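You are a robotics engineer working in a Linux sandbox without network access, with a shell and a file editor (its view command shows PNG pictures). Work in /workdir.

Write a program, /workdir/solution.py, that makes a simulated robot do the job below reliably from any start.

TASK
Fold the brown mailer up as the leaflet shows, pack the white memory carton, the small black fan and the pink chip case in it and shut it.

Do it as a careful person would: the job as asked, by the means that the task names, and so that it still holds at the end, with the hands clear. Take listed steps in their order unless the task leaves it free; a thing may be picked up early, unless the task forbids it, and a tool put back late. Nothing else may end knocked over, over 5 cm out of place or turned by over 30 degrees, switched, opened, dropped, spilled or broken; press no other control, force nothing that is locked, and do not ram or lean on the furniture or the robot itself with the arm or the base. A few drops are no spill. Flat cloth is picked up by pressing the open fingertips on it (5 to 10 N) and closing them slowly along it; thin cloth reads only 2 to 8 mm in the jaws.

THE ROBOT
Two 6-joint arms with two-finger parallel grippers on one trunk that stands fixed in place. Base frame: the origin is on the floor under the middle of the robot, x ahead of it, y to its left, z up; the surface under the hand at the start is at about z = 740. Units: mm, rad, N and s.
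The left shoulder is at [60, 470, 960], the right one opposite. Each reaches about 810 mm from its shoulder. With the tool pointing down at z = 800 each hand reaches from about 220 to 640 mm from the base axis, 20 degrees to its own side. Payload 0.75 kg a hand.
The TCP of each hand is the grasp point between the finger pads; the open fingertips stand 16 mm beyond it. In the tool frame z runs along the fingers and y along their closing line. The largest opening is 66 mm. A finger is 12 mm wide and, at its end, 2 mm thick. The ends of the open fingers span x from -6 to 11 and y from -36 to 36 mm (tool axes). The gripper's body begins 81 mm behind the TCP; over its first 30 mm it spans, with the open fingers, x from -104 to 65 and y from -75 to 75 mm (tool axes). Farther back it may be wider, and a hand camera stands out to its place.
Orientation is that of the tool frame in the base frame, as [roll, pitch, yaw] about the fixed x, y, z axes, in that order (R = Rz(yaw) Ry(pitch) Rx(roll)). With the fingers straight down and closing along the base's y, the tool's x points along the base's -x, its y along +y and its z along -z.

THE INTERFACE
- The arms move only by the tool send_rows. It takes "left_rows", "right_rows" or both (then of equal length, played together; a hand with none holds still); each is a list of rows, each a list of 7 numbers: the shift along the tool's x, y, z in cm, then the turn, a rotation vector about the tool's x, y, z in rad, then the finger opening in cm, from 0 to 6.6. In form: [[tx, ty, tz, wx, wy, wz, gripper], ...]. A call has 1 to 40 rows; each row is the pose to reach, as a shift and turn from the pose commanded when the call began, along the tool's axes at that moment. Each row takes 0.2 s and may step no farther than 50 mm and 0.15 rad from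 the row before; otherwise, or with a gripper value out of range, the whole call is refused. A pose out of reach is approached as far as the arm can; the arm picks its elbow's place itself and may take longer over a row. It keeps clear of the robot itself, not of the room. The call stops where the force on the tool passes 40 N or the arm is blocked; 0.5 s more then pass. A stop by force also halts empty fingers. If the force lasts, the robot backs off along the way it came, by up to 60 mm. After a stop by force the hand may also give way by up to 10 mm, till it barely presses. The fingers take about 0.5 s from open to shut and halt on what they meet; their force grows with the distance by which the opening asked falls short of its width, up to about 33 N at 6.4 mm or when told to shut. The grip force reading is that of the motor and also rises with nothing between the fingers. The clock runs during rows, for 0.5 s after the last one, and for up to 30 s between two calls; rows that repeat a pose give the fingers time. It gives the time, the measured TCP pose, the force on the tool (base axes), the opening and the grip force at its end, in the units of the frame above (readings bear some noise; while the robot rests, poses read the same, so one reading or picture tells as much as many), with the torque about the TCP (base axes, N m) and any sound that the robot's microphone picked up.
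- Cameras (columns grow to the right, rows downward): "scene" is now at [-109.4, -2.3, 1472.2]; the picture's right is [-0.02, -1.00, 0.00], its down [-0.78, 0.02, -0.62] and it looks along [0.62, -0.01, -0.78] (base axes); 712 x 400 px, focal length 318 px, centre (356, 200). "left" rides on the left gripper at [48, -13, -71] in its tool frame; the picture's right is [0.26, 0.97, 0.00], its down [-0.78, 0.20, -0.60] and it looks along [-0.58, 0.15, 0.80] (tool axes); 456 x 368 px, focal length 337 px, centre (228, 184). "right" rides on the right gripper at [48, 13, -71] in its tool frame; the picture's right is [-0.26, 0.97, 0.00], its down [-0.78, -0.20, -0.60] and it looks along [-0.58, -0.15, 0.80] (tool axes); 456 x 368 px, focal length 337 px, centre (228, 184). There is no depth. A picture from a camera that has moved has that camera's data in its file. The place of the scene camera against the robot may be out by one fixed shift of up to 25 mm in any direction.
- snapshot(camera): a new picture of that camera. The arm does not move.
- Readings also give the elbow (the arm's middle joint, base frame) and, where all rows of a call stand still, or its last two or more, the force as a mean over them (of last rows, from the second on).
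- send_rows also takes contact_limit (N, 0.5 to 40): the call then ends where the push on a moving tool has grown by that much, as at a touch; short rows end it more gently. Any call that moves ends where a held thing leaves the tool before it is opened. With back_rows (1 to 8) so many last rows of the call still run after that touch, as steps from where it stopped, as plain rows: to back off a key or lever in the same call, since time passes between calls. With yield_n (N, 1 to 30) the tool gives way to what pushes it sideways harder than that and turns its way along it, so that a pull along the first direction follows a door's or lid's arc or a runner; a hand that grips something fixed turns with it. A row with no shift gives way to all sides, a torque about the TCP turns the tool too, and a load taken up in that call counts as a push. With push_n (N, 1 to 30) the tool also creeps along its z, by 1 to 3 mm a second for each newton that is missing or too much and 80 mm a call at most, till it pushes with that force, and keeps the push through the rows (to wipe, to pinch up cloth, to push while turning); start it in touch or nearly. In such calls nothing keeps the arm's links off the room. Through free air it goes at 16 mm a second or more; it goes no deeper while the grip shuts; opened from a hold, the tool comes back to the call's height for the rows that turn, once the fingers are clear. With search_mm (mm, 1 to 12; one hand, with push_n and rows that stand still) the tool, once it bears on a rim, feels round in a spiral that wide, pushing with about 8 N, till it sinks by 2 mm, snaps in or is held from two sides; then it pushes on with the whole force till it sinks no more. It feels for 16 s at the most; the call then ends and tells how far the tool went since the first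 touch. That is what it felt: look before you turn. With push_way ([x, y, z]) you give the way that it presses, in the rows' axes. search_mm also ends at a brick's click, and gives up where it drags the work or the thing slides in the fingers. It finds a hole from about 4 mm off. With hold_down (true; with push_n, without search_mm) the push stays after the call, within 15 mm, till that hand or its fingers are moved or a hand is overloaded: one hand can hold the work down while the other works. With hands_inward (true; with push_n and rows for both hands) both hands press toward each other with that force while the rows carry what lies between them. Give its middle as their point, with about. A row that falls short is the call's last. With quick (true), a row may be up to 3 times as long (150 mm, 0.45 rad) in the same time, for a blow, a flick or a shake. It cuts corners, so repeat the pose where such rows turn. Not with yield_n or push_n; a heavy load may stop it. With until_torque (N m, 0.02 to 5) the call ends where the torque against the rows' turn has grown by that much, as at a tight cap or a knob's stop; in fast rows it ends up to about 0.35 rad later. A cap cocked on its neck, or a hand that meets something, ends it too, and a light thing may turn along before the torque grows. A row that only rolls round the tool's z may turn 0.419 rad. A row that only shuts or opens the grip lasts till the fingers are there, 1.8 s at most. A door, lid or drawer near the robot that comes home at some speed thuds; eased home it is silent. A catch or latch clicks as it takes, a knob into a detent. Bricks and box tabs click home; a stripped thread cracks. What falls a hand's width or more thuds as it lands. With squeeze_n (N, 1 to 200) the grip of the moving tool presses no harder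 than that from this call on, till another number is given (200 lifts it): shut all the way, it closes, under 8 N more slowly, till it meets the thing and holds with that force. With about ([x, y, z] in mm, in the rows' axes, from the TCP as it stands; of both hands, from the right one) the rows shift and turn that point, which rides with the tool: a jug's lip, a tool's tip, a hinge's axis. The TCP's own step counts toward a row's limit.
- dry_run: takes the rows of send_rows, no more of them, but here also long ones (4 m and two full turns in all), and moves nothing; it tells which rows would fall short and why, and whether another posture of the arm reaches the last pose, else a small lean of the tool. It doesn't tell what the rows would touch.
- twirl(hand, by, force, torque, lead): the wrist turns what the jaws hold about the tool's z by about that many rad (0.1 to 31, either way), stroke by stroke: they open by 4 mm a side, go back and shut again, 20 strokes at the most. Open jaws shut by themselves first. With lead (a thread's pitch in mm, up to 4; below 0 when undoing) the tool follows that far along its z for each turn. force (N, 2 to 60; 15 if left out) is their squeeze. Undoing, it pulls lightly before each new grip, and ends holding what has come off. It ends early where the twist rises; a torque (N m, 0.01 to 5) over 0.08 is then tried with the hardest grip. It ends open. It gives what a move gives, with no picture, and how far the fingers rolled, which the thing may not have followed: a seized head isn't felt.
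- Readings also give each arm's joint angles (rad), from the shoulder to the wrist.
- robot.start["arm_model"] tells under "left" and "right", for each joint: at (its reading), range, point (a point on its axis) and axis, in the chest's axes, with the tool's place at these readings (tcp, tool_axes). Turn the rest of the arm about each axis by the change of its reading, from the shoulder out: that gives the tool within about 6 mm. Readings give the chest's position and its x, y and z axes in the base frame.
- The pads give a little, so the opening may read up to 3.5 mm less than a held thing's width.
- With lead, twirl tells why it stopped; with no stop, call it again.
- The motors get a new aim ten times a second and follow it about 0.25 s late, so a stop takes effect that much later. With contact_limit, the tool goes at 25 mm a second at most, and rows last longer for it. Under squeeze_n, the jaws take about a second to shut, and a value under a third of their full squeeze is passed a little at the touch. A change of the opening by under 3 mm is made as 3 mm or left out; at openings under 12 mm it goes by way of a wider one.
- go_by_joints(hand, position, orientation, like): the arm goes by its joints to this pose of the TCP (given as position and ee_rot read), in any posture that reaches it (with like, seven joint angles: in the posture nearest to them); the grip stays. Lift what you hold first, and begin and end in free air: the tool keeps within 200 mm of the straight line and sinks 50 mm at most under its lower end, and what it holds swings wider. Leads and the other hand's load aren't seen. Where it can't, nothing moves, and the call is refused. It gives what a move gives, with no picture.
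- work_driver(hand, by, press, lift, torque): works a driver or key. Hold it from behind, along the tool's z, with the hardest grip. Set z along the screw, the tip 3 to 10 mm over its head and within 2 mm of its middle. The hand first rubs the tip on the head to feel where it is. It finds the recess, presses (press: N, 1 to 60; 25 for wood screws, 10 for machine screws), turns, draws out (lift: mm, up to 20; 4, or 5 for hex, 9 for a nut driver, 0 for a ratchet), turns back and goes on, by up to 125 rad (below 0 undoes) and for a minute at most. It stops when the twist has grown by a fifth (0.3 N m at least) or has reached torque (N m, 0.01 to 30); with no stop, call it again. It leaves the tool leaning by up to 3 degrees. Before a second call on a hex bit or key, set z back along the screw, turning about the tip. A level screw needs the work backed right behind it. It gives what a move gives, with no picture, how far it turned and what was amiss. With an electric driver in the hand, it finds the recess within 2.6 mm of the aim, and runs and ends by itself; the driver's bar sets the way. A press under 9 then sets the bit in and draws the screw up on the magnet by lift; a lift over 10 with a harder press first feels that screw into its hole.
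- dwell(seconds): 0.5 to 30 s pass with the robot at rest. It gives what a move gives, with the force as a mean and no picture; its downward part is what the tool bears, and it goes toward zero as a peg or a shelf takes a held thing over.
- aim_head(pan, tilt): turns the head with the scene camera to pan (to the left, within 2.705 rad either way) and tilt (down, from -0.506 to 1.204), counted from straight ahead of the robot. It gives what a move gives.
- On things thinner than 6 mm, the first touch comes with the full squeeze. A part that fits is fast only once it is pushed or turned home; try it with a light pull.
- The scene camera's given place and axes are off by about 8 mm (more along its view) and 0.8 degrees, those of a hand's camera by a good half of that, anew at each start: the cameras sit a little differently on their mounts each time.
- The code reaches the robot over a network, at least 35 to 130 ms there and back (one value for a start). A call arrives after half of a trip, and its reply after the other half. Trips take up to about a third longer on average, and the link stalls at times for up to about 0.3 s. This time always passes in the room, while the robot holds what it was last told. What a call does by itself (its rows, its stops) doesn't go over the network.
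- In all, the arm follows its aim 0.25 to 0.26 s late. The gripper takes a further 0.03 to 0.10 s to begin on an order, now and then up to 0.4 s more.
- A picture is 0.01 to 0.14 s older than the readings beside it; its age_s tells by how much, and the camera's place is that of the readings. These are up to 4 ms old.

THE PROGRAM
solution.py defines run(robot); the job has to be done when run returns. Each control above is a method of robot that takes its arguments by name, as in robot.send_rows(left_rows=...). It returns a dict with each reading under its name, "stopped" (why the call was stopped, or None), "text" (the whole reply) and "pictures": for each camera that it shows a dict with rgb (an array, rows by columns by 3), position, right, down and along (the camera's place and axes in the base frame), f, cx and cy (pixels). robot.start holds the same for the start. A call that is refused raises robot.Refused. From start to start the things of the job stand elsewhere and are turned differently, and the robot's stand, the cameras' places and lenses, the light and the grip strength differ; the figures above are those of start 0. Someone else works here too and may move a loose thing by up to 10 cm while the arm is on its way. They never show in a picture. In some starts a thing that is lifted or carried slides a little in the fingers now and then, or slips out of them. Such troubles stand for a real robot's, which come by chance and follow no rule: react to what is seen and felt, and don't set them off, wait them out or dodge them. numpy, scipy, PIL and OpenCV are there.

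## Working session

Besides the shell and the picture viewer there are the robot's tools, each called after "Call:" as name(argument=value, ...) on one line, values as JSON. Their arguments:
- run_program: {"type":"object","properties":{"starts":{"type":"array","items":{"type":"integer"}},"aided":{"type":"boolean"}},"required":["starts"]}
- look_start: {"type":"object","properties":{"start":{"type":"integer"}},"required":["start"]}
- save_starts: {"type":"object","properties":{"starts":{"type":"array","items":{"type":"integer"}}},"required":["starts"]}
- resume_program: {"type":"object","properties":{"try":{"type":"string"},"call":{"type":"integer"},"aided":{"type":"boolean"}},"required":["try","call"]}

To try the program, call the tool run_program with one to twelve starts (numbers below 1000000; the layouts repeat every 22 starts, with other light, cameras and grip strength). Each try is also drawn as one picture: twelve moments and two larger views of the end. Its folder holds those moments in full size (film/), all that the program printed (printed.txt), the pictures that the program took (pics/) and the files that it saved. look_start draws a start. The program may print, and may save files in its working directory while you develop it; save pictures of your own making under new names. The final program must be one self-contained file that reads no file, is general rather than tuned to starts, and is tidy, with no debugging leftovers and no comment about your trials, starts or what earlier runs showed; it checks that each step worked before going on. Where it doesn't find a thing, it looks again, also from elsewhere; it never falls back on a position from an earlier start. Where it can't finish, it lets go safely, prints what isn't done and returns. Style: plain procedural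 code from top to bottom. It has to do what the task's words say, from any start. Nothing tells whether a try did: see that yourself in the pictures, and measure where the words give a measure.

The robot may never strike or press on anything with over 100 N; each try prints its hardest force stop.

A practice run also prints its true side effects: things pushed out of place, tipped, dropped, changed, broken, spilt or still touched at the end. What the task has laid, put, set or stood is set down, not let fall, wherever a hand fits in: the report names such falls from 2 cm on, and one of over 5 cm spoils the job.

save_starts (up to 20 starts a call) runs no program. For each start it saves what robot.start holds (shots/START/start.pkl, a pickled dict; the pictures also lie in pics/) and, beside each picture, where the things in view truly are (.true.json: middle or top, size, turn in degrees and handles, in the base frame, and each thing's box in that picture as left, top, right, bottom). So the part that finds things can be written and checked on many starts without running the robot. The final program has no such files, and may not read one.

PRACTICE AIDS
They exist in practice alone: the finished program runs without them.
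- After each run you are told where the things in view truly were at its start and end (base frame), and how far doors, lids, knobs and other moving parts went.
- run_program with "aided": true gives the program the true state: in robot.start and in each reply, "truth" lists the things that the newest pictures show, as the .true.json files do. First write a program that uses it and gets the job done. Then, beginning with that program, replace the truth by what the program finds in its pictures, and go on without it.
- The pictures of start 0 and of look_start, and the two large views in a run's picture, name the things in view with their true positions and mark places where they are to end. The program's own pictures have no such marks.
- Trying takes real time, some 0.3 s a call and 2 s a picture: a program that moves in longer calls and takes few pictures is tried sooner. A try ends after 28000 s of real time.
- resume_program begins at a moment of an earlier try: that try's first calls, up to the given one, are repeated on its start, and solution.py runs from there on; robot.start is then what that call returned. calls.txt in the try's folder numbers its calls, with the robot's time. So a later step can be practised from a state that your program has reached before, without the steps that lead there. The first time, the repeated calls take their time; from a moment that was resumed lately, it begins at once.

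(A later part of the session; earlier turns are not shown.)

Call:
run_program(starts=[9,19,0,14,3,12], aided=true)

```text
start 9: the program ran to its end; ended at 303 s after 150 calls; force stops 0; side effects: none; picture: runs/067_start9/film.png
truly, at the start (base frame, mm): brown mailer middle [295.0, 278.0, 741.0], turned -87.0 degrees; white memory carton middle [445.0, -147.0, 756.0], turned 27.0 degrees; brown mailer inside top [299.0, 278.0, 743.0], turned -87.0 degrees; small black fan middle [483.0, -223.0, 756.0], turned 31.0 degrees; pink chip case middle [408.0, -74.0, 756.0], turned 22.0 degrees; order board middle [445.0, -147.0, 744.0], turned 27.0 degrees; brown mailer right inner wall middle [304.0, 79.0, 741.0], turned to 0.0 degrees (shut 90.0, open 0.0); brown mailer back wall middle [386.0, 282.0, 741.0], turned to -0.0 degrees (shut 90.0, open 0.0); brown mailer right back ear middle [390.0, 161.0, 741.0], turned to 0.0 degrees (shut 90.0, open 0.0); brown mailer right outer wall middle [301.0, 148.0, 741.0], turned to -0.0 degrees (shut 90.0, open 0.0); brown mailer right wall top middle [303.0, 113.0, 741.0], turned to 0.0 degrees (shut 90.0, open 0.0); brown mailer lid middle [475.0, 286.0, 741.0], turned to -0.0 degrees (shut 90.0, open 0.0); brown mailer right lid wing middle [480.0, 175.0, 741.0], turned to 0.0 degrees (shut 90.0, open 0.0); brown mailer front wall middle [205.0, 274.0, 741.0], turned to 0.0 degrees (shut 90.0, open 0.0); brown mailer right front ear middle [212.0, 153.0, 741.0], turned to -0.0 degrees (shut 90.0, open 0.0); brown mailer left back ear middle [379.0, 403.0, 741.0], turned to 0.0 degrees (shut 90.0, open 0.0)
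truly, at the end (base frame, mm): brown mailer middle [381.0, 219.0, 741.0], turned -112.0 degrees; white memory carton middle [445.0, -147.0, 756.0], turned 27.0 degrees; brown mailer inside top [385.0, 217.0, 743.0], turned -112.0 degrees; small black fan middle [483.0, -223.0, 756.0], turned 31.0 degrees; pink chip case middle [408.0, -74.0, 756.0], turned 22.0 degrees; brown mailer right lid wing middle [404.0, 90.0, 860.0], turned to -7.0 degrees (shut 90.0, open 0.0); brown mailer right back ear middle [406.0, 85.0, 773.0], turned to -42.0 degrees (shut 90.0, open 0.0); brown mailer right inner wall middle [305.0, 35.0, 742.0], turned to -0.1 degrees (shut 90.0, open 0.0); brown mailer left front ear middle [348.0, 364.0, 755.0], turned to 0.4 degrees (shut 90.0, open 0.0); brown mailer tuck flap middle [463.0, 185.0, 943.0], turned to -1.5 degrees (shut 90.0, open 0.0); brown mailer right wall top middle [318.0, 67.0, 742.0], turned to 0.3 degrees (shut 90.0, open 0.0); brown mailer left lid wing middle [485.0, 295.0, 861.0], turned to 1.1 degrees (shut 90.0, open 0.0); brown mailer right outer wall middle [332.0, 99.0, 742.0], turned to 0.0 degrees (shut 90.0, open 0.0); brown mailer lid middle [444.0, 193.0, 860.0], turned to -18.4 degrees (shut 90.0, open 0.0); brown mailer left inner wall middle [457.0, 403.0, 742.0], turned to -0.0 degrees (shut 90.0, open 0.0); brown mailer left wall top middle [444.0, 371.0, 742.0], turned to 0.4 degrees (shut 90.0, open 0.0)
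truly, parts that move: brown mailer right inner wall turns from 90 (shut) to 0 (open) degrees: 0 at the start, -0.1 to 0 on the way, -0.1 at the end; brown mailer back wall turns from 90 (shut) to 0 (open) degrees: -0 at the start, -0 to 161.4 on the way, 94.7 at the end; brown mailer right back ear turns from 90 (shut) to 0 (open) degrees: 0 at the start, -75.3 to 0.1 on the way, -42 at the end; brown mailer right outer wall turns from 90 (shut) to 0 (open) degrees: -0 at the start, -1.7 to 3.4 on the way, 0 at the end; brown mailer right wall top turns from 90 (shut) to 0 (open) degrees: 0 at the start, 0 to 0.5 on the way, 0.3 at the end; brown mailer lid turns from 90 (shut) to 0 (open) degrees: -0 at the start, -56.2 to 87.9 on the way, -18.4 at the end; brown mailer right lid wing turns from 90 (shut) to 0 (open) degrees: 0 at the start, -21.3 to 0 on the way, -7 at the end; brown mailer front wall turns from 90 (shut) to 0 (open) degrees: 0 at the start, 0 to 52.4 on the way, 27.1 at the end
GIVEUP a place is out of reach of the left hand

start 19: the program ran to its end; ended at 325 s after 155 calls; force stops 0; side effects: none; picture: runs/067_start19/film.png
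truly, at the start (base frame, mm): brown mailer middle [248.0, 62.0, 741.0], turned -102.0 degrees; white memory carton middle [438.0, -331.0, 756.0], turned -119.0 degrees; brown mailer inside top [251.0, 61.0, 743.0], turned -102.0 degrees; small black fan middle [364.0, -290.0, 756.0], turned -115.0 degrees; pink chip case middle [510.0, -371.0, 756.0], turned -124.0 degrees; brown mailer back wall middle [336.0, 43.0, 741.0], turned to -0.0 degrees (shut 90.0, open 0.0); brown mailer lid middle [423.0, 25.0, 741.0], turned to -0.0 degrees (shut 90.0, open 0.0); brown mailer right back ear middle [310.0, -75.0, 741.0], turned to 0.0 degrees (shut 90.0, open 0.0); brown mailer right lid wing middle [401.0, -83.0, 741.0], turned to 0.0 degrees (shut 90.0, open 0.0); brown mailer left back ear middle [360.0, 162.0, 741.0], turned to 0.0 degrees (shut 90.0, open 0.0); brown mailer left lid wing middle [446.0, 133.0, 741.0], turned to 0.0 degrees (shut 90.0, open 0.0); brown mailer right outer wall middle [221.0, -66.0, 741.0], turned to -0.0 degrees (shut 90.0, open 0.0); brown mailer tuck flap middle [507.0, 8.0, 741.0], turned to -0.0 degrees (shut 90.0, open 0.0); brown mailer right wall top middle [214.0, -100.0, 741.0], turned to 0.0 degrees (shut 90.0, open 0.0); brown mailer left outer wall middle [274.0, 189.0, 741.0], turned to -0.0 degrees (shut 90.0, open 0.0); brown mailer right inner wall middle [207.0, -133.0, 741.0], turned to 0.0 degrees (shut 90.0, open 0.0)
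truly, at the end (base frame, mm): brown mailer middle [320.0, 192.0, 741.0], turned -111.0 degrees; white memory carton middle [438.0, -331.0, 756.0], turned -119.0 degrees; brown mailer inside top [324.0, 190.0, 743.0], turned -111.0 degrees; small black fan middle [364.0, -290.0, 756.0], turned -115.0 degrees; pink chip case middle [510.0, -371.0, 756.0], turned -124.0 degrees; brown mailer right lid wing middle [360.0, 59.0, 856.0], turned to -1.3 degrees (shut 90.0, open 0.0); brown mailer left front ear middle [284.0, 335.0, 757.0], turned to 0.2 degrees (shut 90.0, open 0.0); brown mailer right back ear middle [345.0, 53.0, 769.0], turned to 0.1 degrees (shut 90.0, open 0.0); brown mailer right inner wall middle [250.0, 6.0, 743.0], turned to -0.0 degrees (shut 90.0, open 0.0); brown mailer left lid wing middle [437.0, 266.0, 856.0], turned to 1.2 degrees (shut 90.0, open 0.0); brown mailer tuck flap middle [399.0, 162.0, 940.0], turned to -12.6 degrees (shut 90.0, open 0.0); brown mailer right wall top middle [262.0, 38.0, 742.0], turned to -0.0 degrees (shut 90.0, open 0.0); brown mailer left inner wall middle [391.0, 378.0, 743.0], turned to -0.0 degrees (shut 90.0, open 0.0); brown mailer left wall top middle [379.0, 346.0, 742.0], turned to 0.1 degrees (shut 90.0, open 0.0); brown mailer right outer wall middle [274.0, 70.0, 742.0], turned to 0.6 degrees (shut 90.0, open 0.0); brown mailer left outer wall middle [366.0, 313.0, 742.0], turned to 0.6 degrees (shut 90.0, open 0.0)
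truly, parts that move: brown mailer back wall turns from 90 (shut) to 0 (open) degrees: -0 at the start, -0 to 121.6 on the way, 63.5 at the end; brown mailer lid turns from 90 (shut) to 0 (open) degrees: -0 at the start, -42.3 to 88.8 on the way, 30 at the end; brown mailer right back ear turns from 90 (shut) to 0 (open) degrees: 0 at the start, -0.2 to 0.1 on the way, 0.1 at the end; brown mailer right lid wing turns from 90 (shut) to 0 (open) degrees: 0 at the start, -8.7 to 0.1 on the way, -1.3 at the end; brown mailer left back ear turns from 90 (shut) to 0 (open) degrees: 0 at the start, 0 to 0.3 on the way, 0.3 at the end; brown mailer left lid wing turns from 90 (shut) to 0 (open) degrees: 0 at the start, -0.1 to 7.9 on the way, 1.2 at the end; brown mailer right outer wall turns from 90 (shut) to 0 (open) degrees: -0 at the start, -1.3 to 2.6 on the way, 0.6 at the end; brown mailer tuck flap turns from 90 (shut) to 0 (open) degrees: -0 at the start, -33.3 to 2 on the way, -12.6 at the end
GIVEUP the back wall does not stay up

start 0: the program ran to its end; ended at 426 s after 207 calls; force stops 0; side effects: mailer right front ear is still touched; picture: runs/067_start0/film.png
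truly, at the start (base frame, mm): brown mailer middle [340.0, 214.0, 741.0], turned -112.0 degrees; white memory carton middle [370.0, -131.0, 756.0], turned -86.0 degrees; brown mailer inside top [343.0, 213.0, 743.0], turned -112.0 degrees; small black fan middle [285.0, -136.0, 756.0], turned -82.0 degrees; pink chip case middle [451.0, -126.0, 756.0], turned -91.0 degrees; brown mailer back wall middle [423.0, 180.0, 741.0], turned to -0.0 degrees (shut 90.0, open 0.0); order board middle [370.0, -131.0, 744.0], turned -86.0 degrees; brown mailer right inner wall middle [264.0, 30.0, 741.0], turned to 0.0 degrees (shut 90.0, open 0.0); brown mailer front wall middle [256.0, 248.0, 741.0], turned to 0.0 degrees (shut 90.0, open 0.0); brown mailer right wall top middle [277.0, 62.0, 741.0], turned to 0.0 degrees (shut 90.0, open 0.0); brown mailer left outer wall middle [389.0, 335.0, 741.0], turned to -0.0 degrees (shut 90.0, open 0.0); brown mailer right outer wall middle [290.0, 94.0, 741.0], turned to -0.0 degrees (shut 90.0, open 0.0); brown mailer left back ear middle [468.0, 293.0, 741.0], turned to 0.0 degrees (shut 90.0, open 0.0); brown mailer right back ear middle [376.0, 69.0, 741.0], turned to 0.0 degrees (shut 90.0, open 0.0); brown mailer left front ear middle [303.0, 360.0, 741.0], turned to -0.0 degrees (shut 90.0, open 0.0); brown mailer lid middle [506.0, 147.0, 741.0], turned to -0.0 degrees (shut 90.0, open 0.0)
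truly, at the end (base frame, mm): brown mailer middle [315.0, 214.0, 751.0], turned -111.0 degrees; white memory carton middle [370.0, -131.0, 756.0], turned -86.0 degrees; brown mailer inside top [319.0, 212.0, 752.0], turned -111.0 degrees; small black fan middle [285.0, -136.0, 756.0], turned -82.0 degrees; pink chip case middle [451.0, -126.0, 756.0], turned -91.0 degrees; brown mailer right lid wing middle [368.0, 76.0, 852.0], turned to -1.3 degrees (shut 90.0, open 0.0); brown mailer left front ear middle [281.0, 356.0, 780.0], turned to 0.5 degrees (shut 90.0, open 0.0); brown mailer right inner wall middle [245.0, 27.0, 752.0], turned to -0.0 degrees (shut 90.0, open 0.0); brown mailer right back ear middle [342.0, 74.0, 767.0], turned to 0.0 degrees (shut 90.0, open 0.0); brown mailer right wall top middle [257.0, 59.0, 752.0], turned to 0.3 degrees (shut 90.0, open 0.0); brown mailer left inner wall middle [385.0, 400.0, 752.0], turned to -0.0 degrees (shut 90.0, open 0.0); brown mailer left wall top middle [372.0, 368.0, 752.0], turned to 0.3 degrees (shut 90.0, open 0.0); brown mailer tuck flap middle [418.0, 175.0, 935.0], turned to -12.1 degrees (shut 90.0, open 0.0); brown mailer left lid wing middle [444.0, 283.0, 852.0], turned to 1.1 degrees (shut 90.0, open 0.0); brown mailer right outer wall middle [269.0, 92.0, 751.0], turned to 0.8 degrees (shut 90.0, open 0.0); brown mailer left outer wall middle [360.0, 336.0, 751.0], turned to 0.8 degrees (shut 90.0, open 0.0)
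truly, parts that move: brown mailer back wall turns from 90 (shut) to 0 (open) degrees: -0 at the start, -0 to 123.1 on the way, 65.3 at the end; brown mailer right inner wall turns from 90 (shut) to 0 (open) degrees: 0 at the start, 0 to 0 on the way, -0 at the end; brown mailer front wall turns from 90 (shut) to 0 (open) degrees: 0 at the start, 0 to 56.9 on the way, 31.8 at the end; brown mailer right wall top turns from 90 (shut) to 0 (open) degrees: 0 at the start, 0 to 0.5 on the way, 0.3 at the end; brown mailer left outer wall turns from 90 (shut) to 0 (open) degrees: -0 at the start, -0 to 2.4 on the way, 0.8 at the end; brown mailer right outer wall turns from 90 (shut) to 0 (open) degrees: -0 at the start, -1.7 to 2.9 on the way, 0.8 at the end; brown mailer left back ear turns from 90 (shut) to 0 (open) degrees: 0 at the start, 0 to 1 on the way, 1 at the end; brown mailer right back ear turns from 90 (shut) to 0 (open) degrees: 0 at the start, 0 to 0.1 on the way, 0 at the end
GIVEUP the back wall does not stay up

start 14: the program ran to its end; ended at 787 s after 391 calls; force stops 0; side effects: none; picture: runs/067_start14/film.png
truly, at the start (base frame, mm): brown mailer middle [400.0, 173.0, 741.0], turned -88.0 degrees; white memory carton middle [505.0, -231.0, 756.0], turned -85.0 degrees; brown mailer inside top [404.0, 173.0, 743.0], turned -88.0 degrees; small black fan middle [420.0, -239.0, 756.0], turned -81.0 degrees; pink chip case middle [587.0, -223.0, 756.0], turned -90.0 degrees; brown mailer right front ear middle [316.0, 49.0, 741.0], turned to -0.0 degrees (shut 90.0, open 0.0); brown mailer front wall middle [310.0, 170.0, 741.0], turned to -0.0 degrees (shut 90.0, open 0.0); brown mailer right outer wall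 middle [405.0, 43.0, 741.0], turned to -0.0 degrees (shut 90.0, open 0.0); brown mailer right wall top middle [406.0, 8.0, 741.0], turned to 0.0 degrees (shut 90.0, open 0.0); brown mailer right inner wall middle [408.0, -26.0, 741.0], turned to 0.0 degrees (shut 90.0, open 0.0); brown mailer right back ear middle [494.0, 55.0, 741.0], turned to 0.0 degrees (shut 90.0, open 0.0); brown mailer back wall middle [491.0, 176.0, 741.0], turned to -0.0 degrees (shut 90.0, open 0.0); brown mailer left front ear middle [307.0, 291.0, 741.0], turned to -0.0 degrees (shut 90.0, open 0.0); order board middle [505.0, -231.0, 744.0], turned -85.0 degrees; brown mailer left outer wall middle [396.0, 303.0, 741.0], turned to -0.0 degrees (shut 90.0, open 0.0); brown mailer right lid wing middle [584.0, 69.0, 741.0], turned to 0.0 degrees (shut 90.0, open 0.0)
truly, at the end (base frame, mm): brown mailer middle [355.0, 212.0, 741.0], turned -94.0 degrees; white memory carton middle [357.0, 150.0, 751.0], turned -177.0 degrees; brown mailer inside top [359.0, 212.0, 743.0], turned -94.0 degrees; small black fan middle [366.0, 262.0, 751.0], turned -97.0 degrees; pink chip case middle [362.0, 207.0, 751.0], turned 176.0 degrees; brown mailer right lid wing middle [421.0, 97.0, 861.0], turned to -1.0 degrees (shut 90.0, open 0.0); brown mailer right wall top middle [348.0, 117.0, 805.0], turned to 81.9 degrees (shut 90.0, open 0.0); brown mailer left lid wing middle [437.0, 317.0, 861.0], turned to -0.6 degrees (shut 90.0, open 0.0); brown mailer left wall top middle [362.0, 307.0, 805.0], turned to 80.7 degrees (shut 90.0, open 0.0); brown mailer right outer wall middle [347.0, 114.0, 773.0], turned to 89.6 degrees (shut 90.0, open 0.0); brown mailer right inner wall middle [348.0, 121.0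, 774.0], turned to 97.4 degrees (shut 90.0, open 0.0); brown mailer left front ear middle [329.0, 310.0, 772.0], turned to 89.5 degrees (shut 90.0, open 0.0); brown mailer left outer wall middle [362.0, 311.0, 773.0], turned to 89.6 degrees (shut 90.0, open 0.0); brown mailer left inner wall middle [362.0, 303.0, 775.0], turned to 98.5 degrees (shut 90.0, open 0.0); brown mailer tuck flap middle [451.0, 205.0, 942.0], turned to -1.0 degrees (shut 90.0, open 0.0); brown mailer lid middle [428.0, 207.0, 860.0], turned to -15.4 degrees (shut 90.0, open 0.0)
truly, parts that move: brown mailer right front ear turns from 90 (shut) to 0 (open) degrees: -0 at the start, -1 to 150.2 on the way, 89.5 at the end; brown mailer front wall turns from 90 (shut) to 0 (open) degrees: -0 at the start, -0 to 101.7 on the way, 89.4 at the end; brown mailer right outer wall turns from 90 (shut) to 0 (open) degrees: -0 at the start, -2.9 to 90.4 on the way, 89.6 at the end; brown mailer right wall top turns from 90 (shut) to 0 (open) degrees: 0 at the start, 0 to 99.2 on the way, 81.9 at the end; brown mailer right inner wall turns from 90 (shut) to 0 (open) degrees: 0 at the start, 0 to 111.6 on the way, 97.4 at the end; brown mailer right back ear turns from 90 (shut) to 0 (open) degrees: 0 at the start, -41.4 to 151 on the way, 89.8 at the end; brown mailer back wall turns from 90 (shut) to 0 (open) degrees: -0 at the start, -0 to 161.2 on the way, 90.2 at the end; brown mailer left front ear turns from 90 (shut) to 0 (open) degrees: -0 at the start, -0.1 to 169 on the way, 89.5 at the end
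GIVEUP a place is out of reach of the right hand

start 3: the program ran to its end; ended at 373 s after 183 calls; force stops 0; side effects: none; picture: runs/067_start3/film.png
truly, at the start (base frame, mm): brown mailer middle [407.0, 193.0, 741.0], turned -90.0 degrees; white memory carton middle [469.0, -188.0, 756.0], turned -84.0 degrees; brown mailer inside top [411.0, 193.0, 743.0], turned -90.0 degrees; small black fan middle [385.0, -197.0, 756.0], turned -80.0 degrees; pink chip case middle [551.0, -179.0, 756.0], turned -89.0 degrees; brown mailer front wall middle [317.0, 193.0, 741.0], turned to 0.0 degrees (shut 90.0, open 0.0); brown mailer right outer wall middle [408.0, 63.0, 741.0], turned to -0.0 degrees (shut 90.0, open 0.0); brown mailer right front ear middle [318.0, 72.0, 741.0], turned to -0.0 degrees (shut 90.0, open 0.0); brown mailer back wall middle [498.0, 194.0, 741.0], turned to -0.0 degrees (shut 90.0, open 0.0); brown mailer right wall top middle [408.0, 29.0, 741.0], turned to 0.0 degrees (shut 90.0, open 0.0); brown mailer left front ear middle [318.0, 314.0, 741.0], turned to -0.0 degrees (shut 90.0, open 0.0); brown mailer left outer wall middle [407.0, 323.0, 741.0], turned to -0.0 degrees (shut 90.0, open 0.0); brown mailer right back ear middle [497.0, 73.0, 741.0], turned to 0.0 degrees (shut 90.0, open 0.0); brown mailer right inner wall middle [408.0, -6.0, 741.0], turned to 0.0 degrees (shut 90.0, open 0.0); order board middle [469.0, -188.0, 744.0], turned -84.0 degrees; brown mailer left back ear middle [496.0, 315.0, 741.0], turned to 0.0 degrees (shut 90.0, open 0.0)
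truly, at the end (base frame, mm): brown mailer middle [322.0, 193.0, 741.0], turned -112.0 degrees; white memory carton middle [469.0, -188.0, 756.0], turned -84.0 degrees; brown mailer inside top [326.0, 192.0, 743.0], turned -112.0 degrees; small black fan middle [385.0, -197.0, 756.0], turned -80.0 degrees; pink chip case middle [551.0, -179.0, 756.0], turned -89.0 degrees; brown mailer right lid wing middle [365.0, 57.0, 855.0], turned to -1.3 degrees (shut 90.0, open 0.0); brown mailer left front ear middle [288.0, 337.0, 757.0], turned to 0.2 degrees (shut 90.0, open 0.0); brown mailer right back ear middle [345.0, 53.0, 768.0], turned to 0.0 degrees (shut 90.0, open 0.0); brown mailer right inner wall middle [248.0, 8.0, 743.0], turned to -0.0 degrees (shut 90.0, open 0.0); brown mailer tuck flap middle [414.0, 156.0, 939.0], turned to -15.7 degrees (shut 90.0, open 0.0); brown mailer right wall top middle [261.0, 40.0, 742.0], turned to 0.3 degrees (shut 90.0, open 0.0); brown mailer left lid wing middle [445.0, 262.0, 855.0], turned to 1.2 degrees (shut 90.0, open 0.0); brown mailer left inner wall middle [396.0, 378.0, 743.0], turned to -0.0 degrees (shut 90.0, open 0.0); brown mailer right outer wall middle [274.0, 72.0, 742.0], turned to 0.6 degrees (shut 90.0, open 0.0); brown mailer left wall top middle [383.0, 346.0, 742.0], turned to 0.2 degrees (shut 90.0, open 0.0); brown mailer lid middle [405.0, 160.0, 855.0], turned to 26.2 degrees (shut 90.0, open 0.0)
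truly, parts that move: brown mailer front wall turns from 90 (shut) to 0 (open) degrees: 0 at the start, 0 to 57 on the way, 31.8 at the end; brown mailer right outer wall turns from 90 (shut) to 0 (open) degrees: -0 at the start, -0.7 to 3.8 on the way, 0.6 at the end; brown mailer right front ear turns from 90 (shut) to 0 (open) degrees: -0 at the start, -1.3 to -0 on the way, -0.4 at the end; brown mailer back wall turns from 90 (shut) to 0 (open) degrees: -0 at the start, -0 to 119.3 on the way, 62.5 at the end; brown mailer right wall top turns from 90 (shut) to 0 (open) degrees: 0 at the start, 0 to 0.4 on the way, 0.3 at the end; brown mailer left front ear turns from 90 (shut) to 0 (open) degrees: -0 at the start, -0 to 0.2 on the way, 0.2 at the end; brown mailer left outer wall turns from 90 (shut) to 0 (open) degrees: -0 at the start, -0 to 1.6 on the way, 0.6 at the end; brown mailer right back ear turns from 90 (shut) to 0 (open) degrees: 0 at the start, 0 to 0.1 on the way, 0 at the end
GIVEUP the back wall does not stay up

start 12: the program ran to its end; ended at 395 s after 193 calls; force stops 1, the hardest at 40 N; side effects: mailer left dust is still touched; picture: runs/067_start12/film.png
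truly, at the start (base frame, mm): brown mailer middle [299.0, 90.0, 742.0], turned -69.0 degrees; white memory carton middle [403.0, -336.0, 756.0], turned 160.0 degrees; brown mailer inside top [303.0, 92.0, 743.0], turned -69.0 degrees; small black fan middle [432.0, -256.0, 756.0], turned 164.0 degrees; pink chip case middle [376.0, -414.0, 756.0], turned 155.0 degrees; brown mailer right outer wall middle [346.0, -31.0, 742.0], turned to -0.0 degrees (shut 90.0, open 0.0); brown mailer back wall middle [384.0, 123.0, 742.0], turned to 0.2 degrees (shut 90.0, open 0.0); brown mailer right back ear middle [426.0, 10.0, 742.0], turned to -0.0 degrees (shut 90.0, open 0.0); brown mailer right wall top middle [359.0, -63.0, 742.0], turned to 0.0 degrees (shut 90.0, open 0.0); brown mailer front wall middle [215.0, 57.0, 742.0], turned to 0.0 degrees (shut 90.0, open 0.0); brown mailer right front ear middle [260.0, -55.0, 742.0], turned to 0.0 degrees (shut 90.0, open 0.0); brown mailer right inner wall middle [372.0, -95.0, 742.0], turned to 0.0 degrees (shut 90.0, open 0.0); brown mailer right lid wing middle [507.0, 53.0, 742.0], turned to -0.0 degrees (shut 90.0, open 0.0); brown mailer lid middle [466.0, 155.0, 742.0], turned to 0.3 degrees (shut 90.0, open 0.0); order board middle [403.0, -336.0, 744.0], turned 160.0 degrees; brown mailer left back ear middle [338.0, 235.0, 742.0], turned to -0.0 degrees (shut 90.0, open 0.0)
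truly, at the end (base frame, mm): brown mailer middle [300.0, 122.0, 741.0], turned -103.0 degrees; white memory carton middle [403.0, -336.0, 756.0], turned 160.0 degrees; brown mailer inside top [304.0, 121.0, 743.0], turned -103.0 degrees; brown mailer left lid wing middle [500.0, 189.0, 743.0], turned to 0.4 degrees (shut 90.0, open 0.0); brown mailer right outer wall middle [271.0, -5.0, 742.0], turned to 0.2 degrees (shut 90.0, open 0.0); brown mailer front wall middle [212.0, 142.0, 742.0], turned to 0.2 degrees (shut 90.0, open 0.0); brown mailer back wall middle [388.0, 102.0, 742.0], turned to 0.6 degrees (shut 90.0, open 0.0); brown mailer left back ear middle [414.0, 220.0, 742.0], turned to 0.1 degrees (shut 90.0, open 0.0); brown mailer lid middle [475.0, 82.0, 743.0], turned to 0.2 degrees (shut 90.0, open 0.0); brown mailer right back ear middle [360.0, -16.0, 742.0], turned to 0.2 degrees (shut 90.0, open 0.0); brown mailer right wall top middle [263.0, -39.0, 742.0], turned to 0.3 degrees (shut 90.0, open 0.0); brown mailer tuck flap middle [558.0, 63.0, 744.0], turned to 0.7 degrees (shut 90.0, open 0.0); brown mailer right inner wall middle [256.0, -72.0, 742.0], turned to -0.0 degrees (shut 90.0, open 0.0); brown mailer left outer wall middle [329.0, 248.0, 742.0], turned to 0.0 degrees (shut 90.0, open 0.0); brown mailer left front ear middle [240.0, 260.0, 742.0], turned to 0.2 degrees (shut 90.0, open 0.0); blue t-shirt middle [604.0, 348.0, 782.0], its own corners (two of the hem, then the upper outer ends) [[508.0, 350.0, 742.0], [613.0, 377.0, 742.0], [580.0, 138.0, 748.0], [534.0, 417.0, 741.0]], the middle of its top edge [711.0, 325.0, 744.0], 13% lying open
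truly, parts that move: brown mailer right outer wall turns from 90 (shut) to 0 (open) degrees: -0 at the start, -0 to 0.2 on the way, 0.2 at the end; brown mailer back wall turns from 90 (shut) to 0 (open) degrees: 0.2 at the start, 0 to 0.6 on the way, 0.6 at the end; brown mailer right back ear turns from 90 (shut) to 0 (open) degrees: -0 at the start, -0 to 0.2 on the way, 0.2 at the end; brown mailer right wall top turns from 90 (shut) to 0 (open) degrees: 0 at the start, 0 to 0.4 on the way, 0.3 at the end; brown mailer front wall turns from 90 (shut) to 0 (open) degrees: 0 at the start, 0 to 0.3 on the way, 0.2 at the end; brown mailer right front ear turns from 90 (shut) to 0 (open) degrees: 0 at the start, 0 to 0 on the way, 0 at the end; brown mailer right inner wall turns from 90 (shut) to 0 (open) degrees: 0 at the start, 0 to 0 on the way, -0 at the end; brown mailer right lid wing turns from 90 (shut) to 0 (open) degrees: -0 at the start, -0 to -0 on the way, 0 at the end
GIVEUP a place is out of reach of the left hand
```

```bash
cd /workdir; echo 14; grep -nE "raise_back|fold_walls|overfold|right_back|roll_side:1[0-9]|HEARD|STOP|PACKED|ITEM|pack|make_room|take_wall|let_go|shut|GIVEUP" runs/067_start14/out.txt | cut -d: -f2- | cut -c1-150
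```

```text
14
91 fold_walls:2 l 223,-8,88 g2.1/32 F-17,9,1 bw=3 box86,-24,-15,t0
95 LOOK 4 fold_walls:3 t197 (420,161,-15) was box-7,-1,0,t0 bw=3 lid=84 | err   True 0s
111 fold_walls:5 l 80,40,86 g1.8/31 F14,-5,-0  box-42,-11,0,t0
115 LOOK 6 fold_walls:6 t229 (370,160,-15) was box2,0,0,t0 bw=1 lid=88 | err   True 0s
123 raise_back:3 l 64,54,144 g2.9/31 F19,-1,0 bw=103 lid=-30 box-3,1,1,t0
124 raise_back:4 l 48,55,145 g2.9/31 F21,-1,8 bw=106 Rw=-14 lid=-24 box-4,2,1,t0
125 raise_back:5 r -70,-169,135 g65.8/0 F2,10,-4 bw=102 Rw=-1 box-24,-3,1,t0
126 raise_back:6 l 19,49,139 g2.1/31 F6,0,14 bw=120 lid=-40 box-24,-3,1,t0
130 LOOK 7 raise_back:7 t251 (346,163,-14) was box-24,-3,1,t0 bw=121 lid=-41 | err   True 0s
131 fold_walls:8 l 114,45,132 g3.1/31 F-16,3,11 bw=128 lid=-53 box61,2,-10,t0
135 LOOK 8 fold_walls:9 t254 (406,150,-24) was box-8,-4,0,t0 bw=128 lid=-53 | err   True 0s
136 overfold_back:2 l 4,51,127 g2.1/31 F12,-1,10 bw=138 Lb=-3 lid=-44 box-2,-1,0,t0
137 overfold_back:4 l -5,51,125 g2.1/32 F11,0,9 Lb=-7 lid=-41 box-2,-1,0,t0
138 overfold_back:5w l -6,51,125 g2.3/31 F6,0,8  box-2,-1,0,t0
139 overfold_back:4 l -13,51,121 g2.3/31 F8,2,16 bw=143 Lb=-13 box-2,-1,0,t0
140 overfold_back:5w l -14,51,120 g2.6/31 F4,3,12 Lb=-19 box-2,-1,0,t0
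141 overfold_back:4 l -18,51,117 g2.3/31 F4,2,22 bw=147 Lb=-22 box-2,-1,0,t0
142 overfold_back:5w l -20,51,115 g2.6/31 F2,3,16 Lb=-30 box-2,-1,0,t0
143 overfold_back:4 l -20,51,113 g2.3/30 F-1,3,25 bw=150 Lb=-34 lid=-45 box-2,-1,0,t0
144 overfold_back:5w l -24,51,104 g2.6/32 F0,1,14 bw=160 Lb=-71 lid=-56 box-2,-1,0,t0
145 overfold_back:8w l -25,51,103 g2.6/31 F0,2,14 Lb=-75 box-2,-1,0,t0
146 overfold_back:9 l 65,48,145 g1.8/31 F-17,3,2 Rb=-41 bw=97 Lb=-41 lid=-21 box-7,-3,0,t0
147 overfold_back:10 l 64,48,145 g65.5/0 F-1,-0,-0  box-7,-3,0,t0
148 overfold_back:11 l 15,207,162 g65.5/0 F13,1,0  box-7,-3,0,t0
152 LOOK 9 overfold_back:12 t304 (398,150,-24) was box-7,-3,0,t0 bw=95 lid=-19 Lb=-41 Rb=-41 | err   True 0s
203 right_back_wall:3 r -7,-99,128 g39.8/0 F-4,-12,-0 Ro=48 
206 right_back_wall:4e1.1 r 29,-95,32 g39.8/0 F4,7,-4 Ro=37 
207 right_back_wall:5 r 27,-94,32 g1.8/32 F-1,2,1  box-2,0,0,t0
208 right_back_wall:6 r 27,-94,33 g2.6/8 F-0,1,-0  box-2,0,0,t0
209 right_back_wall:7 r 23,-95,26 g2.6/6 F5,5,10 bw=92 box-3,0,0,t0
210 right_back_wall:8 r 17,-97,16 g39.5/0 F2,2,3 Ro=26 box-3,0,0,t0
211 right_back_wall:9 r -7,-96,135 g39.8/0 F0,-1,-4 Ro=37 box-4,-1,-1,t0
218 roll_side:10 r -0,-80,53 g53.6/0 F-6,-12,3 Rt=86 box-2,3,2,t0
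219 roll_side:10 r -1,-79,39 g45.8/0 F-2,-3,4 Rt=99 Ri=32 box-2,3,2,t0
220 roll_side:10 r -1,-79,29 g37.7/1 F1,4,5 Ri=44 box-3,2,1,t0
221 roll_side:10 r -1,-82,23 g29.9/0 F7,13,-2 Ri=57 box-2,3,1,t0
222 roll_side:11 r 2,-91,27 g8.3/31 F8,15,-1 Rt=68 Ri=112 box-1,3,2,t0
223 roll_side:13 r 2,-91,27 g8.3/31 F7,13,-2  box-1,3,1,t0
224 HEARD heard: click, click
224 roll_side:17 r 1,-91,23 g9.1/6 F3,6,11 Rt=80 Ri=100 box-1,3,1,t0
225 roll_side:19 r -2,-93,24 g8.3/31 F-1,1,-6  box-3,0,0,t0
269 roll_side:10 l -3,83,47 g53.8/0 F-6,7,6 Lf=92 Li=18 Lt=99 
270 roll_side:10 l -2,80,34 g45.8/0 F3,-2,5 Li=33 
271 roll_side:10 l -1,82,23 g38.0/0 F2,-3,5 Li=46 
272 roll_side:10 l -1,86,16 g30.2/1 F3,-4,5 Li=57 
273 roll_side:11 l -2,96,18 g8.3/31 F8,-7,-7 Li=110 Lt=70 Lb=90 
274 roll_side:13 l -3,96,18 g8.3/31 F7,-6,-6  
275 HEARD heard: click, click
275 roll_side:17 l -3,97,14 g9.1/6 F-1,1,10 Li=100 Lt=80 
276 roll_side:19 l -4,97,17 g8.3/30 F4,-4,-7  
277 let_go_of_wall:1 r -4,-97,10 g30.4/0 F-0,-2,2 Ri=97 box-1,2,0,t1
278 let_go_of_wall:2 r -20,-171,147 g30.4/0 F6,12,-0  box-1,2,0,t1
280 pack_all:3 l -70,37,17 g8.3/31 F1,-2,-3  box-8,-36,40,t1
281 let_go_of_wall:1 l -1,98,17 g30.4/0 F-1,1,1  
282 let_go_of_wall:2 l -20,175,144 g30.4/0 F0,-8,-2  
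287 LOOK 16 pack_all:6 t601 (355,67,35) was  fw=89 bw=91 lid=-16 | err   True 0s
290 ITEM 17 find_item:2 memory carton [ 513.2 -231.9  748. ] -85 1.00 err (array([0., 0., 0.]), 0)
296 ITEM 18 pick:9 memory carton [ 513.2 -231.9  748. ] -85 1.00 err (array([0., 0., 0.]), 0)
300 pack:6 r -45,-334,80 g38.2/31 F-1,0,-4  
302 pack:8 r -14,-221,78 g38.2/31 F10,1,-3  
303 pack:10 r -3,-44,77 g38.2/31 F-11,-7,1  
307 pack:12e1.4 r 4,-43,31 g38.2/31 F5,2,-5  
308 pack:13 r 4,-43,9 g38.2/30 F-2,0,7  
309 pack:14 r 3,-44,6 g46.3/0 F-3,-2,4  box-3,-3,2,t0
310 pack:15 r 2,-45,91 g46.3/0 F-1,-0,-5  box-3,-3,2,t0
311 PACKED m [  4.1 -44.4   3. ] 180 t0 f [-124.  -285.9    8. ] -118 t0 c [  19.  -373.6    8. ] -127 t0
313 ITEM 20 find_item:2 fan [ 428.2 -240.2  748. ] -81 1.00 err (array([0., 0., 0.]), 0)
318 ITEM 21 pick:9 fan [ 428.2 -240.2  748. ] -81 1.00 err (array([0., 0., 0.]), 0)
324 pack:6 r -118,-292,82 g48.9/31 F-2,0,-6  box-3,-3,2,t0
325 pack:8 r -16,-220,77 g48.9/31 F-10,-1,1  box-3,-3,2,t0
326 pack:10 r -2,33,76 g48.9/31 F-14,-9,-0  box-3,-3,2,t0
331 pack:12e4.8 r 5,39,35 g48.9/31 F12,8,-3  box-3,-3,2,t0
332 pack:13 r 3,37,10 g48.9/31 F-4,-1,8  box-3,-3,2,t0
333 pack:14 r 3,36,7 g56.9/0 F-1,-0,3  box-5,1,0,t0
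334 pack:15 r 3,36,92 g56.9/0 F-2,-1,-4  box-5,1,0,t0
335 PACKED m [  5.1 -45.1   3. ] -179 t0 f [ 4.4 36.   3. ] -90 t0 c [  34.1 -376.7    8. ] -125 t0
337 make_room:3e1.3 r 4,-6,31 g0.0/24 F4,3,2  box-5,1,0,t0
340 make_room:4e2.7 r 1,-5,6 g0.0/24 F-12,-7,2  box-5,1,0,t0
341 make_room:6 r 2,-4,7 g20.0/0 F-12,-6,2  box-5,1,0,t0
342 make_room:6 r 2,-4,7 g34.1/0 F-7,-4,1  box-4,1,0,t0
343 make_room:6 r 2,-4,7 g48.1/0 F-7,-5,1  box-4,1,0,t0
344 make_room:7 r 2,-4,87 g40.0/0 F-2,-2,-6  box-4,1,0,t0
346 ITEM 23 find_item:2 chip case [ 595.1 -223.7  748. ] -90 1.00 err (array([0., 0., 0.]), 0)
351 ITEM 24 pick:9 chip case [ 595.1 -223.7  748. ] -90 1.00 err (array([0., 0., 0.]), 0)
359 pack:6 r 27,-376,80 g40.8/31 F2,-1,-4  box-4,1,0,t0
361 pack:8 r -15,-221,77 g40.8/31 F11,1,-3  box-4,1,0,t0
362 pack:10 r -3,-8,76 g40.8/31 F-12,-7,0  box-4,1,0,t0
367 pack:12e0.4 r 3,-6,32 g40.8/31 F3,2,-5  box-4,1,0,t0
368 pack:13 r 2,-4,10 g40.8/31 F-10,-6,8  box-4,1,0,t0
369 pack:14 r 2,-5,10 g48.9/0 F2,2,-0  box-4,1,0,t0
370 pack:15 r 1,-5,90 g48.9/0 F-1,-0,-4  box-4,1,0,t0
371 PACKED m [  6.6 -62.    3. ] -172 t0 f [ 6.7 51.4  3. ] -93 t0 c [ 6.8 -6.   3. ] -179 t0
376 LOOK 26 pack_all:11 t760 (351,65,35) was box-4,1,0,t0  | err   True 0s
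377 take_wall:2 l -8,154,123 g34.1/0 F0,4,1  
381 take_wall:3e1.7 l -0,95,74 g34.1/0 F0,1,-4  
382 take_wall:4 l -0,93,38 g34.1/0 F0,-3,3  
383 take_wall:5 l -1,92,38 g8.3/31 F-0,-4,8  box-1,-4,0,t0
384 shut:2 l 154,188,39 g8.3/31 F2,-8,-1  box93,113,-39,t0
385 let_go_of_wall:1 l 1,92,39 g30.4/0 F2,-2,0  box2,-4,1,t0
386 let_go_of_wall:2 l -19,173,163 g30.4/0 F7,-2,-1  box2,-4,1,t0
391 LOOK 27 shut:4 t786 (362,211,-4) was box2,-4,1,t0  | err   True 0s
391 GIVEUP a place is out of reach of the right hand ['do_job', 'shut', 'fold_wing', 'swing']
```

```bash
cd /workdir && for s in 3 19; do echo $s; grep -A14 -m1 "raise_back:3" runs/067_start$s/out.txt | cut -c1-130; done; echo 9; grep -A30 -m1 "raise_back:3" runs/067_start9/out.txt | grep -v overfold_back:[35] | cut -c1-150
```

```text
3
151 raise_back:3 l 65,54,148 g3.4/23 F12,2,-4 bw=102 lid=-26 tk=-3 box-2,1,0,t0
152 raise_back:4 l 48,55,150 g3.4/23 F22,-1,7 lid=-20 Rw=-10 box-4,2,1,t0
153 raise_back:5 r -69,-172,133 g65.8/0 F2,8,-3 bw=98 Rw=-1 box-27,-6,1,t0
154 raise_back:6 l 19,47,143 g2.6/23 F5,-3,14 bw=118 lid=-39 box-27,-6,1,t0
158 LOOK 9 raise_back:7 t310 (345,159,-14) was box-27,-6,1,t0 bw=119 lid=-41 | err   True 0s
159 fold_walls:8 l 121,51,127 g2.1/23 F-12,3,1 bw=53 lid=40 tk=1 box-8,20,-10,t13
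163 LOOK 10 fold_walls:9 t314 (342,180,-24) was box-79,-2,0,t13 bw=53 lid=40 | err box0,0,0,t13  True 0s
164 overfold_back:2 l 14,55,149 g3.0/23 F8,5,33 fw=34 bw=97 lid=8 box-27,1,1,t5
165 overfold_back:4 l 6,55,141 g7.4/22 F10,6,22 bw=84 lid=35 tk=-11 box-27,1,1,t5
166 overfold_back:5w l 4,54,140 g8.0/23 F7,6,20  box-27,1,1,t5
167 overfold_back:4 l -4,54,127 g13.1/23 F10,4,20 bw=77 lid=55 tk=-21 box-27,1,1,t5
168 overfold_back:5w l -6,54,126 g13.4/23 F8,5,18  box-28,1,1,t5
169 overfold_back:4 l -15,53,117 g17.3/23 F10,4,17 lid=66 tk=-29 box-27,0,1,t5
170 overfold_back:5w l -16,53,116 g17.6/23 F7,3,16  box-27,0,1,t5
171 overfold_back:4 l -17,53,114 g18.7/23 F3,4,19 bw=74 lid=70 tk=-32 box-27,0,1,t5
19
121 raise_back:3 l 63,53,145 g3.1/30 F20,-3,-1 bw=105 lid=-30 box-2,1,0,t0
122 raise_back:4 l 47,55,147 g2.7/30 F22,-1,6 lid=-23 Rw=-9 box-5,3,2,t0
123 raise_back:5 r -70,-171,131 g65.9/0 F1,10,-2 bw=102 Rw=-2 box-25,-2,1,t0
124 raise_back:6 l 18,49,140 g2.0/30 F6,-2,14 bw=120 lid=-40 box-25,-2,1,t0
128 LOOK 7 raise_back:7 t256 (345,166,-14) was box-25,-2,1,t0 bw=122 lid=-42 | err   True 0s
129 fold_walls:8 l 123,42,131 g2.0/30 F-9,2,4 bw=52 lid=37 box1,12,-10,t7
133 LOOK 8 fold_walls:9 t260 (348,177,-24) was box-72,-3,0,t7 bw=52 lid=37 | err box0,0,0,t7  True 0s
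134 overfold_back:2 l 12,53,148 g2.7/30 F8,3,28 bw=96 lid=11 box-33,2,1,t7
135 overfold_back:4 l 7,53,145 g3.5/30 F10,4,28 bw=90 lid=24 tk=-4 box-33,2,1,t7
136 overfold_back:5w l 6,53,145 g3.9/30 F8,4,27  box-34,2,1,t7
137 overfold_back:4 l -3,53,131 g10.1/30 F12,3,22 bw=79 lid=50 tk=-16 box-34,2,1,t7
138 overfold_back:5w l -4,53,130 g10.5/30 F10,4,21  box-34,2,1,t7
139 overfold_back:4 l -11,53,122 g14.0/30 F12,4,20 bw=75 lid=61 tk=-23 box-34,2,1,t7
140 overfold_back:5w l -12,53,121 g14.4/30 F10,3,20  box-34,1,1,t7
141 overfold_back:4 l -13,53,120 g15.2/30 F5,5,23 lid=65 box-34,1,1,t7
9
120 raise_back:3 l 62,52,144 g3.0/32 F19,0,-2 bw=106 lid=-32 
121 raise_back:4 l 43,53,144 g3.0/33 F16,1,5 bw=112 Rw=-21 box-2,1,1,t0
122 raise_back:5 r -68,-170,134 g66.0/0 F-0,9,-4 bw=108 Rw=-7 box-20,-1,0,t0
123 raise_back:6 l 16,49,138 g1.8/33 F5,-1,11 bw=123 lid=-42 box-20,-1,0,t0
127 LOOK 7 raise_back:7 t250 (352,218,-16) was box-20,-1,0,t0 bw=124 lid=-42 | err   True 0s
128 fold_walls:8 l 101,50,138 g3.5/33 F-15,1,17 bw=118 lid=-45 tk=4 box42,7,-7,t0
132 LOOK 8 fold_walls:9 t253 (394,213,-23) was box-21,-6,1,t0 bw=118 lid=-45 | err   True 0s
133 overfold_back:2 l 2,50,128 g2.3/33 F11,-0,8 bw=138 Lb=-3 tk=0 box-2,-1,0,t0
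134 overfold_back:4 l -7,49,126 g2.3/33 F7,1,10 lid=-40 Lb=-6 box-3,0,0,t0
136 overfold_back:4 l -14,49,122 g2.3/33 F4,1,16 bw=143 Lb=-12 box-3,0,0,t0
138 overfold_back:4 l -20,49,117 g2.3/33 F1,0,22 bw=147 Lb=-24 box-3,-1,0,t0
140 overfold_back:4 l -23,49,113 g2.5/33 F-5,2,26 bw=151 Lb=-35 box-3,-1,0,t0
142 overfold_back:8w l -27,49,103 g2.8/33 F1,1,14 Rb=-75 Lb=-75 box-3,-1,0,t0
143 overfold_back:9 l 65,49,146 g1.8/34 F-5,-0,6 bw=95 Rb=-42 lid=-18 Lb=-42 box-9,-2,0,t0
144 overfold_back:10 l 65,49,143 g66.0/0 F-12,1,-2  box-9,-2,0,t0
145 overfold_back:11 l 13,207,164 g66.0/0 F10,3,-0  box-9,-2,0,t0
150 LOOK 9 overfold_back:12 t303 (385,215,-23) was box-9,-2,0,t0 bw=95 lid=-18 Lb=-42 Rb=-42 | err   True 0s
150 GIVEUP a place is out of reach of the left hand ['do_job', 'fold_walls', 'take_front', 'swing']
150 END t 303.0 Ri=-0 bw=95 Rb=-42 Ro=0 Rt=0 lid=-18 Rw=-7 fw=27 Rf=1 Lb=-42 Lo=0 Lt=0 Li=-0 Lw=1 tk=-2 Lf=0
```

```bash
cd /workdir && for s in 9 19 0 3 14; do echo $s; grep -E "lay_out:1[5-9]|LOOK.*(lay_out|crack|crease)|crack_lid:[68]|STOP" runs/067_start$s/out.txt | cut -c1-110; done; echo 12; grep -vE "hold_down|crack_lid:4" runs/067_start12/out.txt | cut -c1-130
```

```text
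9
52 lay_out:15 l 74,54,2 g0.0/26 F-9,12,19  box29,-62,-5,t0
53 lay_out:16 l 73,55,70 g0.0/26 F-1,-0,-5  box29,-65,-5,t0
58 LOOK 2 lay_out:18 t123 (331,212,-3) was box1,2,0,t0  | err   True 0s
73 crack_lid:6 l 204,116,12 g26.9/7 F15,5,-2 bw=3 lid=3 box-1,5,1,t0
74 crack_lid:8 l 149,107,101 g20.5/0 F13,-1,-2 bw=-0 lid=13 box-3,5,2,t0
79 LOOK 3 crack_lid:12 t170 (329,217,-1) was box-2,5,2,t0 lid=13 bw=0 | err   True 0s
107 LOOK 5 crease_front:11 t225 (376,219,-15) was box-8,-3,0,t0 fw=28 bw=-0 lid=88 | err   True 0s
19
53 lay_out:15 l 59,213,3 g0.0/23 F5,-5,1  box42,81,8,t0
54 lay_out:16 l 59,214,72 g0.0/23 F-1,-1,-6  box42,81,8,t0
59 LOOK 2 lay_out:18 t129 (308,129,-4) was box-2,-1,-1,t0  | err   True 0s
73 crack_lid:6 l 205,114,6 g28.5/8 F16,0,-4  box-1,2,1,t0
74 crack_lid:8 l 151,107,99 g20.3/0 F12,-4,-2 lid=15 box-3,3,2,t0
79 LOOK 3 crack_lid:12 t175 (305,132,-2) was box-3,3,2,t0 lid=15 bw=0 | err   True 0s
108 LOOK 5 crease_front:11 t231 (381,157,-13) was box-5,-3,1,t0 fw=32 bw=1 lid=87 | err   True 0s
0
52 lay_out:15 l -12,93,3 g0.0/23 F10,2,4  box2,-27,16,t0
53 lay_out:16 l -15,93,70 g0.0/23 F-1,-1,-6  box3,-30,16,t0
58 LOOK 2 lay_out:18 t128 (333,183,-6) was box3,3,-3,t0  | err   True 0s
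71 lay_out:15 l 20,123,2 g0.0/23 F11,-1,5  box-2,-2,3,t0
72 lay_out:16 l 18,125,69 g0.0/22 F-0,-0,-6  box-3,-3,4,t0
77 LOOK 3 lay_out:18 t156 (330,180,-2) was   | err   True 0s
93 crack_lid:6 l 192,102,5 g20.6/0 F7,-2,-3  box2,3,-1,t0
94 crack_lid:8 l 150,106,101 g20.6/0 F14,-4,-1  box2,3,-1,t0
99 LOOK 4 crack_lid:12 t203 (332,183,-3) was box2,3,-1,t0 lid=-0 bw=0 | err   True 0s
121 crack_lid:6 l 206,114,11 g27.1/8 F16,4,-2  box-1,4,1,t0
122 crack_lid:8 l 150,106,101 g19.9/0 F11,-3,-2 lid=15 box-2,5,1,t0
127 LOOK 6 crack_lid:12 t261 (329,187,-1) was box-2,5,1,t0 lid=15 bw=-0 | err   True 0s
156 LOOK 8 crease_front:11 t318 (378,173,-15) was box-7,0,0,t0 fw=30 bw=1 lid=87 | err   True 0s
3
53 lay_out:15 l -39,113,3 g0.0/17 F8,-2,5  box-70,-8,-3,t0
54 lay_out:16 l -40,116,72 g0.0/17 F-0,1,-5  box-73,-8,-3,t0
59 LOOK 2 lay_out:18 t125 (334,181,-3) was box4,2,0,t0  | err   True 0s
74 crack_lid:6 l 191,103,5 g20.3/0 F2,-1,-2  box2,3,0,t0
75 crack_lid:8 l 147,107,97 g20.3/0 F14,-3,-2  box2,4,0,t0
80 LOOK 3 crack_lid:12 t170 (337,185,-3) was box3,4,0,t0 lid=-0 bw=0 | err   True 0s
103 crack_lid:6 l 205,114,9 g27.5/8 F17,1,-3  box-1,3,1,t0
104 crack_lid:8 l 152,106,100 g21.4/0 F13,-3,-2 lid=13 box-2,4,2,t0
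109 LOOK 5 crack_lid:12 t229 (334,188,-1) was box-2,4,2,t0 lid=13 bw=0 | err   True 0s
138 LOOK 7 crease_front:11 t285 (377,155,-14) was box-7,-5,1,t0 fw=30 bw=-0 lid=88 | err   True 0s
14
54 lay_out:15 l -35,133,3 g0.0/24 F10,-3,3  box-70,10,-4,t0
55 lay_out:16 l -35,135,71 g0.0/25 F-1,1,-6  box-72,11,-4,t0
60 LOOK 2 lay_out:18 t124 (335,180,-2) was box5,0,1,t0  | err   True 0s
76 crack_lid:6 l 206,117,9 g24.7/7 F18,4,-2  box-1,4,1,t0
77 crack_lid:8 l 151,108,101 g20.3/0 F15,-4,-2 lid=10 box-3,5,2,t0
82 LOOK 3 crack_lid:12 t172 (332,185,0) was box-3,5,2,t0 lid=10 bw=-0 | err   True 0s
110 LOOK 5 crease_front:11 t226 (414,160,-15) was box-6,-3,0,t0 fw=31 bw=-0 lid=88 | err   True 0s
12
94 CAL t 244.1 [298.4  90.1] 21.2 G (array([-0.6,  0.1]), np.float64(0.2)) [ 2.5  0.2  0.  -5.9 -1.4 -1.7] [-0.7 -0.3  0.6  1.   0
100 LOOK 1 do_job:4 t252 (298,90,21) was   | err   True 0s
115 lay_out:15 l 143,103,2 g0.0/22 F-10,8,15  box8,24,-20,t0
116 lay_out:16 l 144,104,72 g0.0/22 F-1,2,-5  box7,25,-20,t0
121 LOOK 2 lay_out:18 t284 (296,116,1) was box-3,-4,4,t0  | err   True 0s
134 lay_out:15 l 58,120,3 g0.0/22 F-15,7,20  box6,2,-7,t0
135 lay_out:16 l 58,123,72 g0.0/22 F-1,0,-5  box5,3,-7,t0
140 LOOK 3 lay_out:18 t313 (301,119,-6) was box1,-1,2,t0  | err   True 0s
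153 lay_out:15 l 49,119,3 g0.0/22 F-15,7,19  box1,0,-6,t0
154 lay_out:16 l 48,122,71 g0.0/22 F-1,-0,-5  box0,1,-6,t0
159 LOOK 4 lay_out:18 t342 (301,120,-12) was   | err   True 0s
172 lay_out:15 l 36,122,3 g0.0/22 F-11,6,15  
173 lay_out:16 l 35,123,70 g0.0/22 F-0,1,-6  box-2,0,-1,t0
178 LOOK 5 lay_out:18 t370 (299,120,-13) was   | err   True 0s
192 crack_lid:5 l 193,103,2 g65.7/0 F-3,1,-3  
193 STOP crack_lid:6 stopped in row 1 (right hand): the force on the tool passed its limit at 40 N (the reading []
193 crack_lid:6 l 198,106,4 g50.2/1 F0,-0,-0  box0,2,0,t0
193 GIVEUP a place is out of reach of the left hand ['do_job', 'fold_walls', 'take_lid', 'crack_lid', 'move', 'travel']
193 END t 395.3 Ro=0 bw=1 Rb=0 Rt=0 fw=0 Rf=0 Ri=-0 Rw=0 lid=0 Lb=0 Li=-0 Lt=1 Lo=0 Lw=0 tk=1 Lf=0
```

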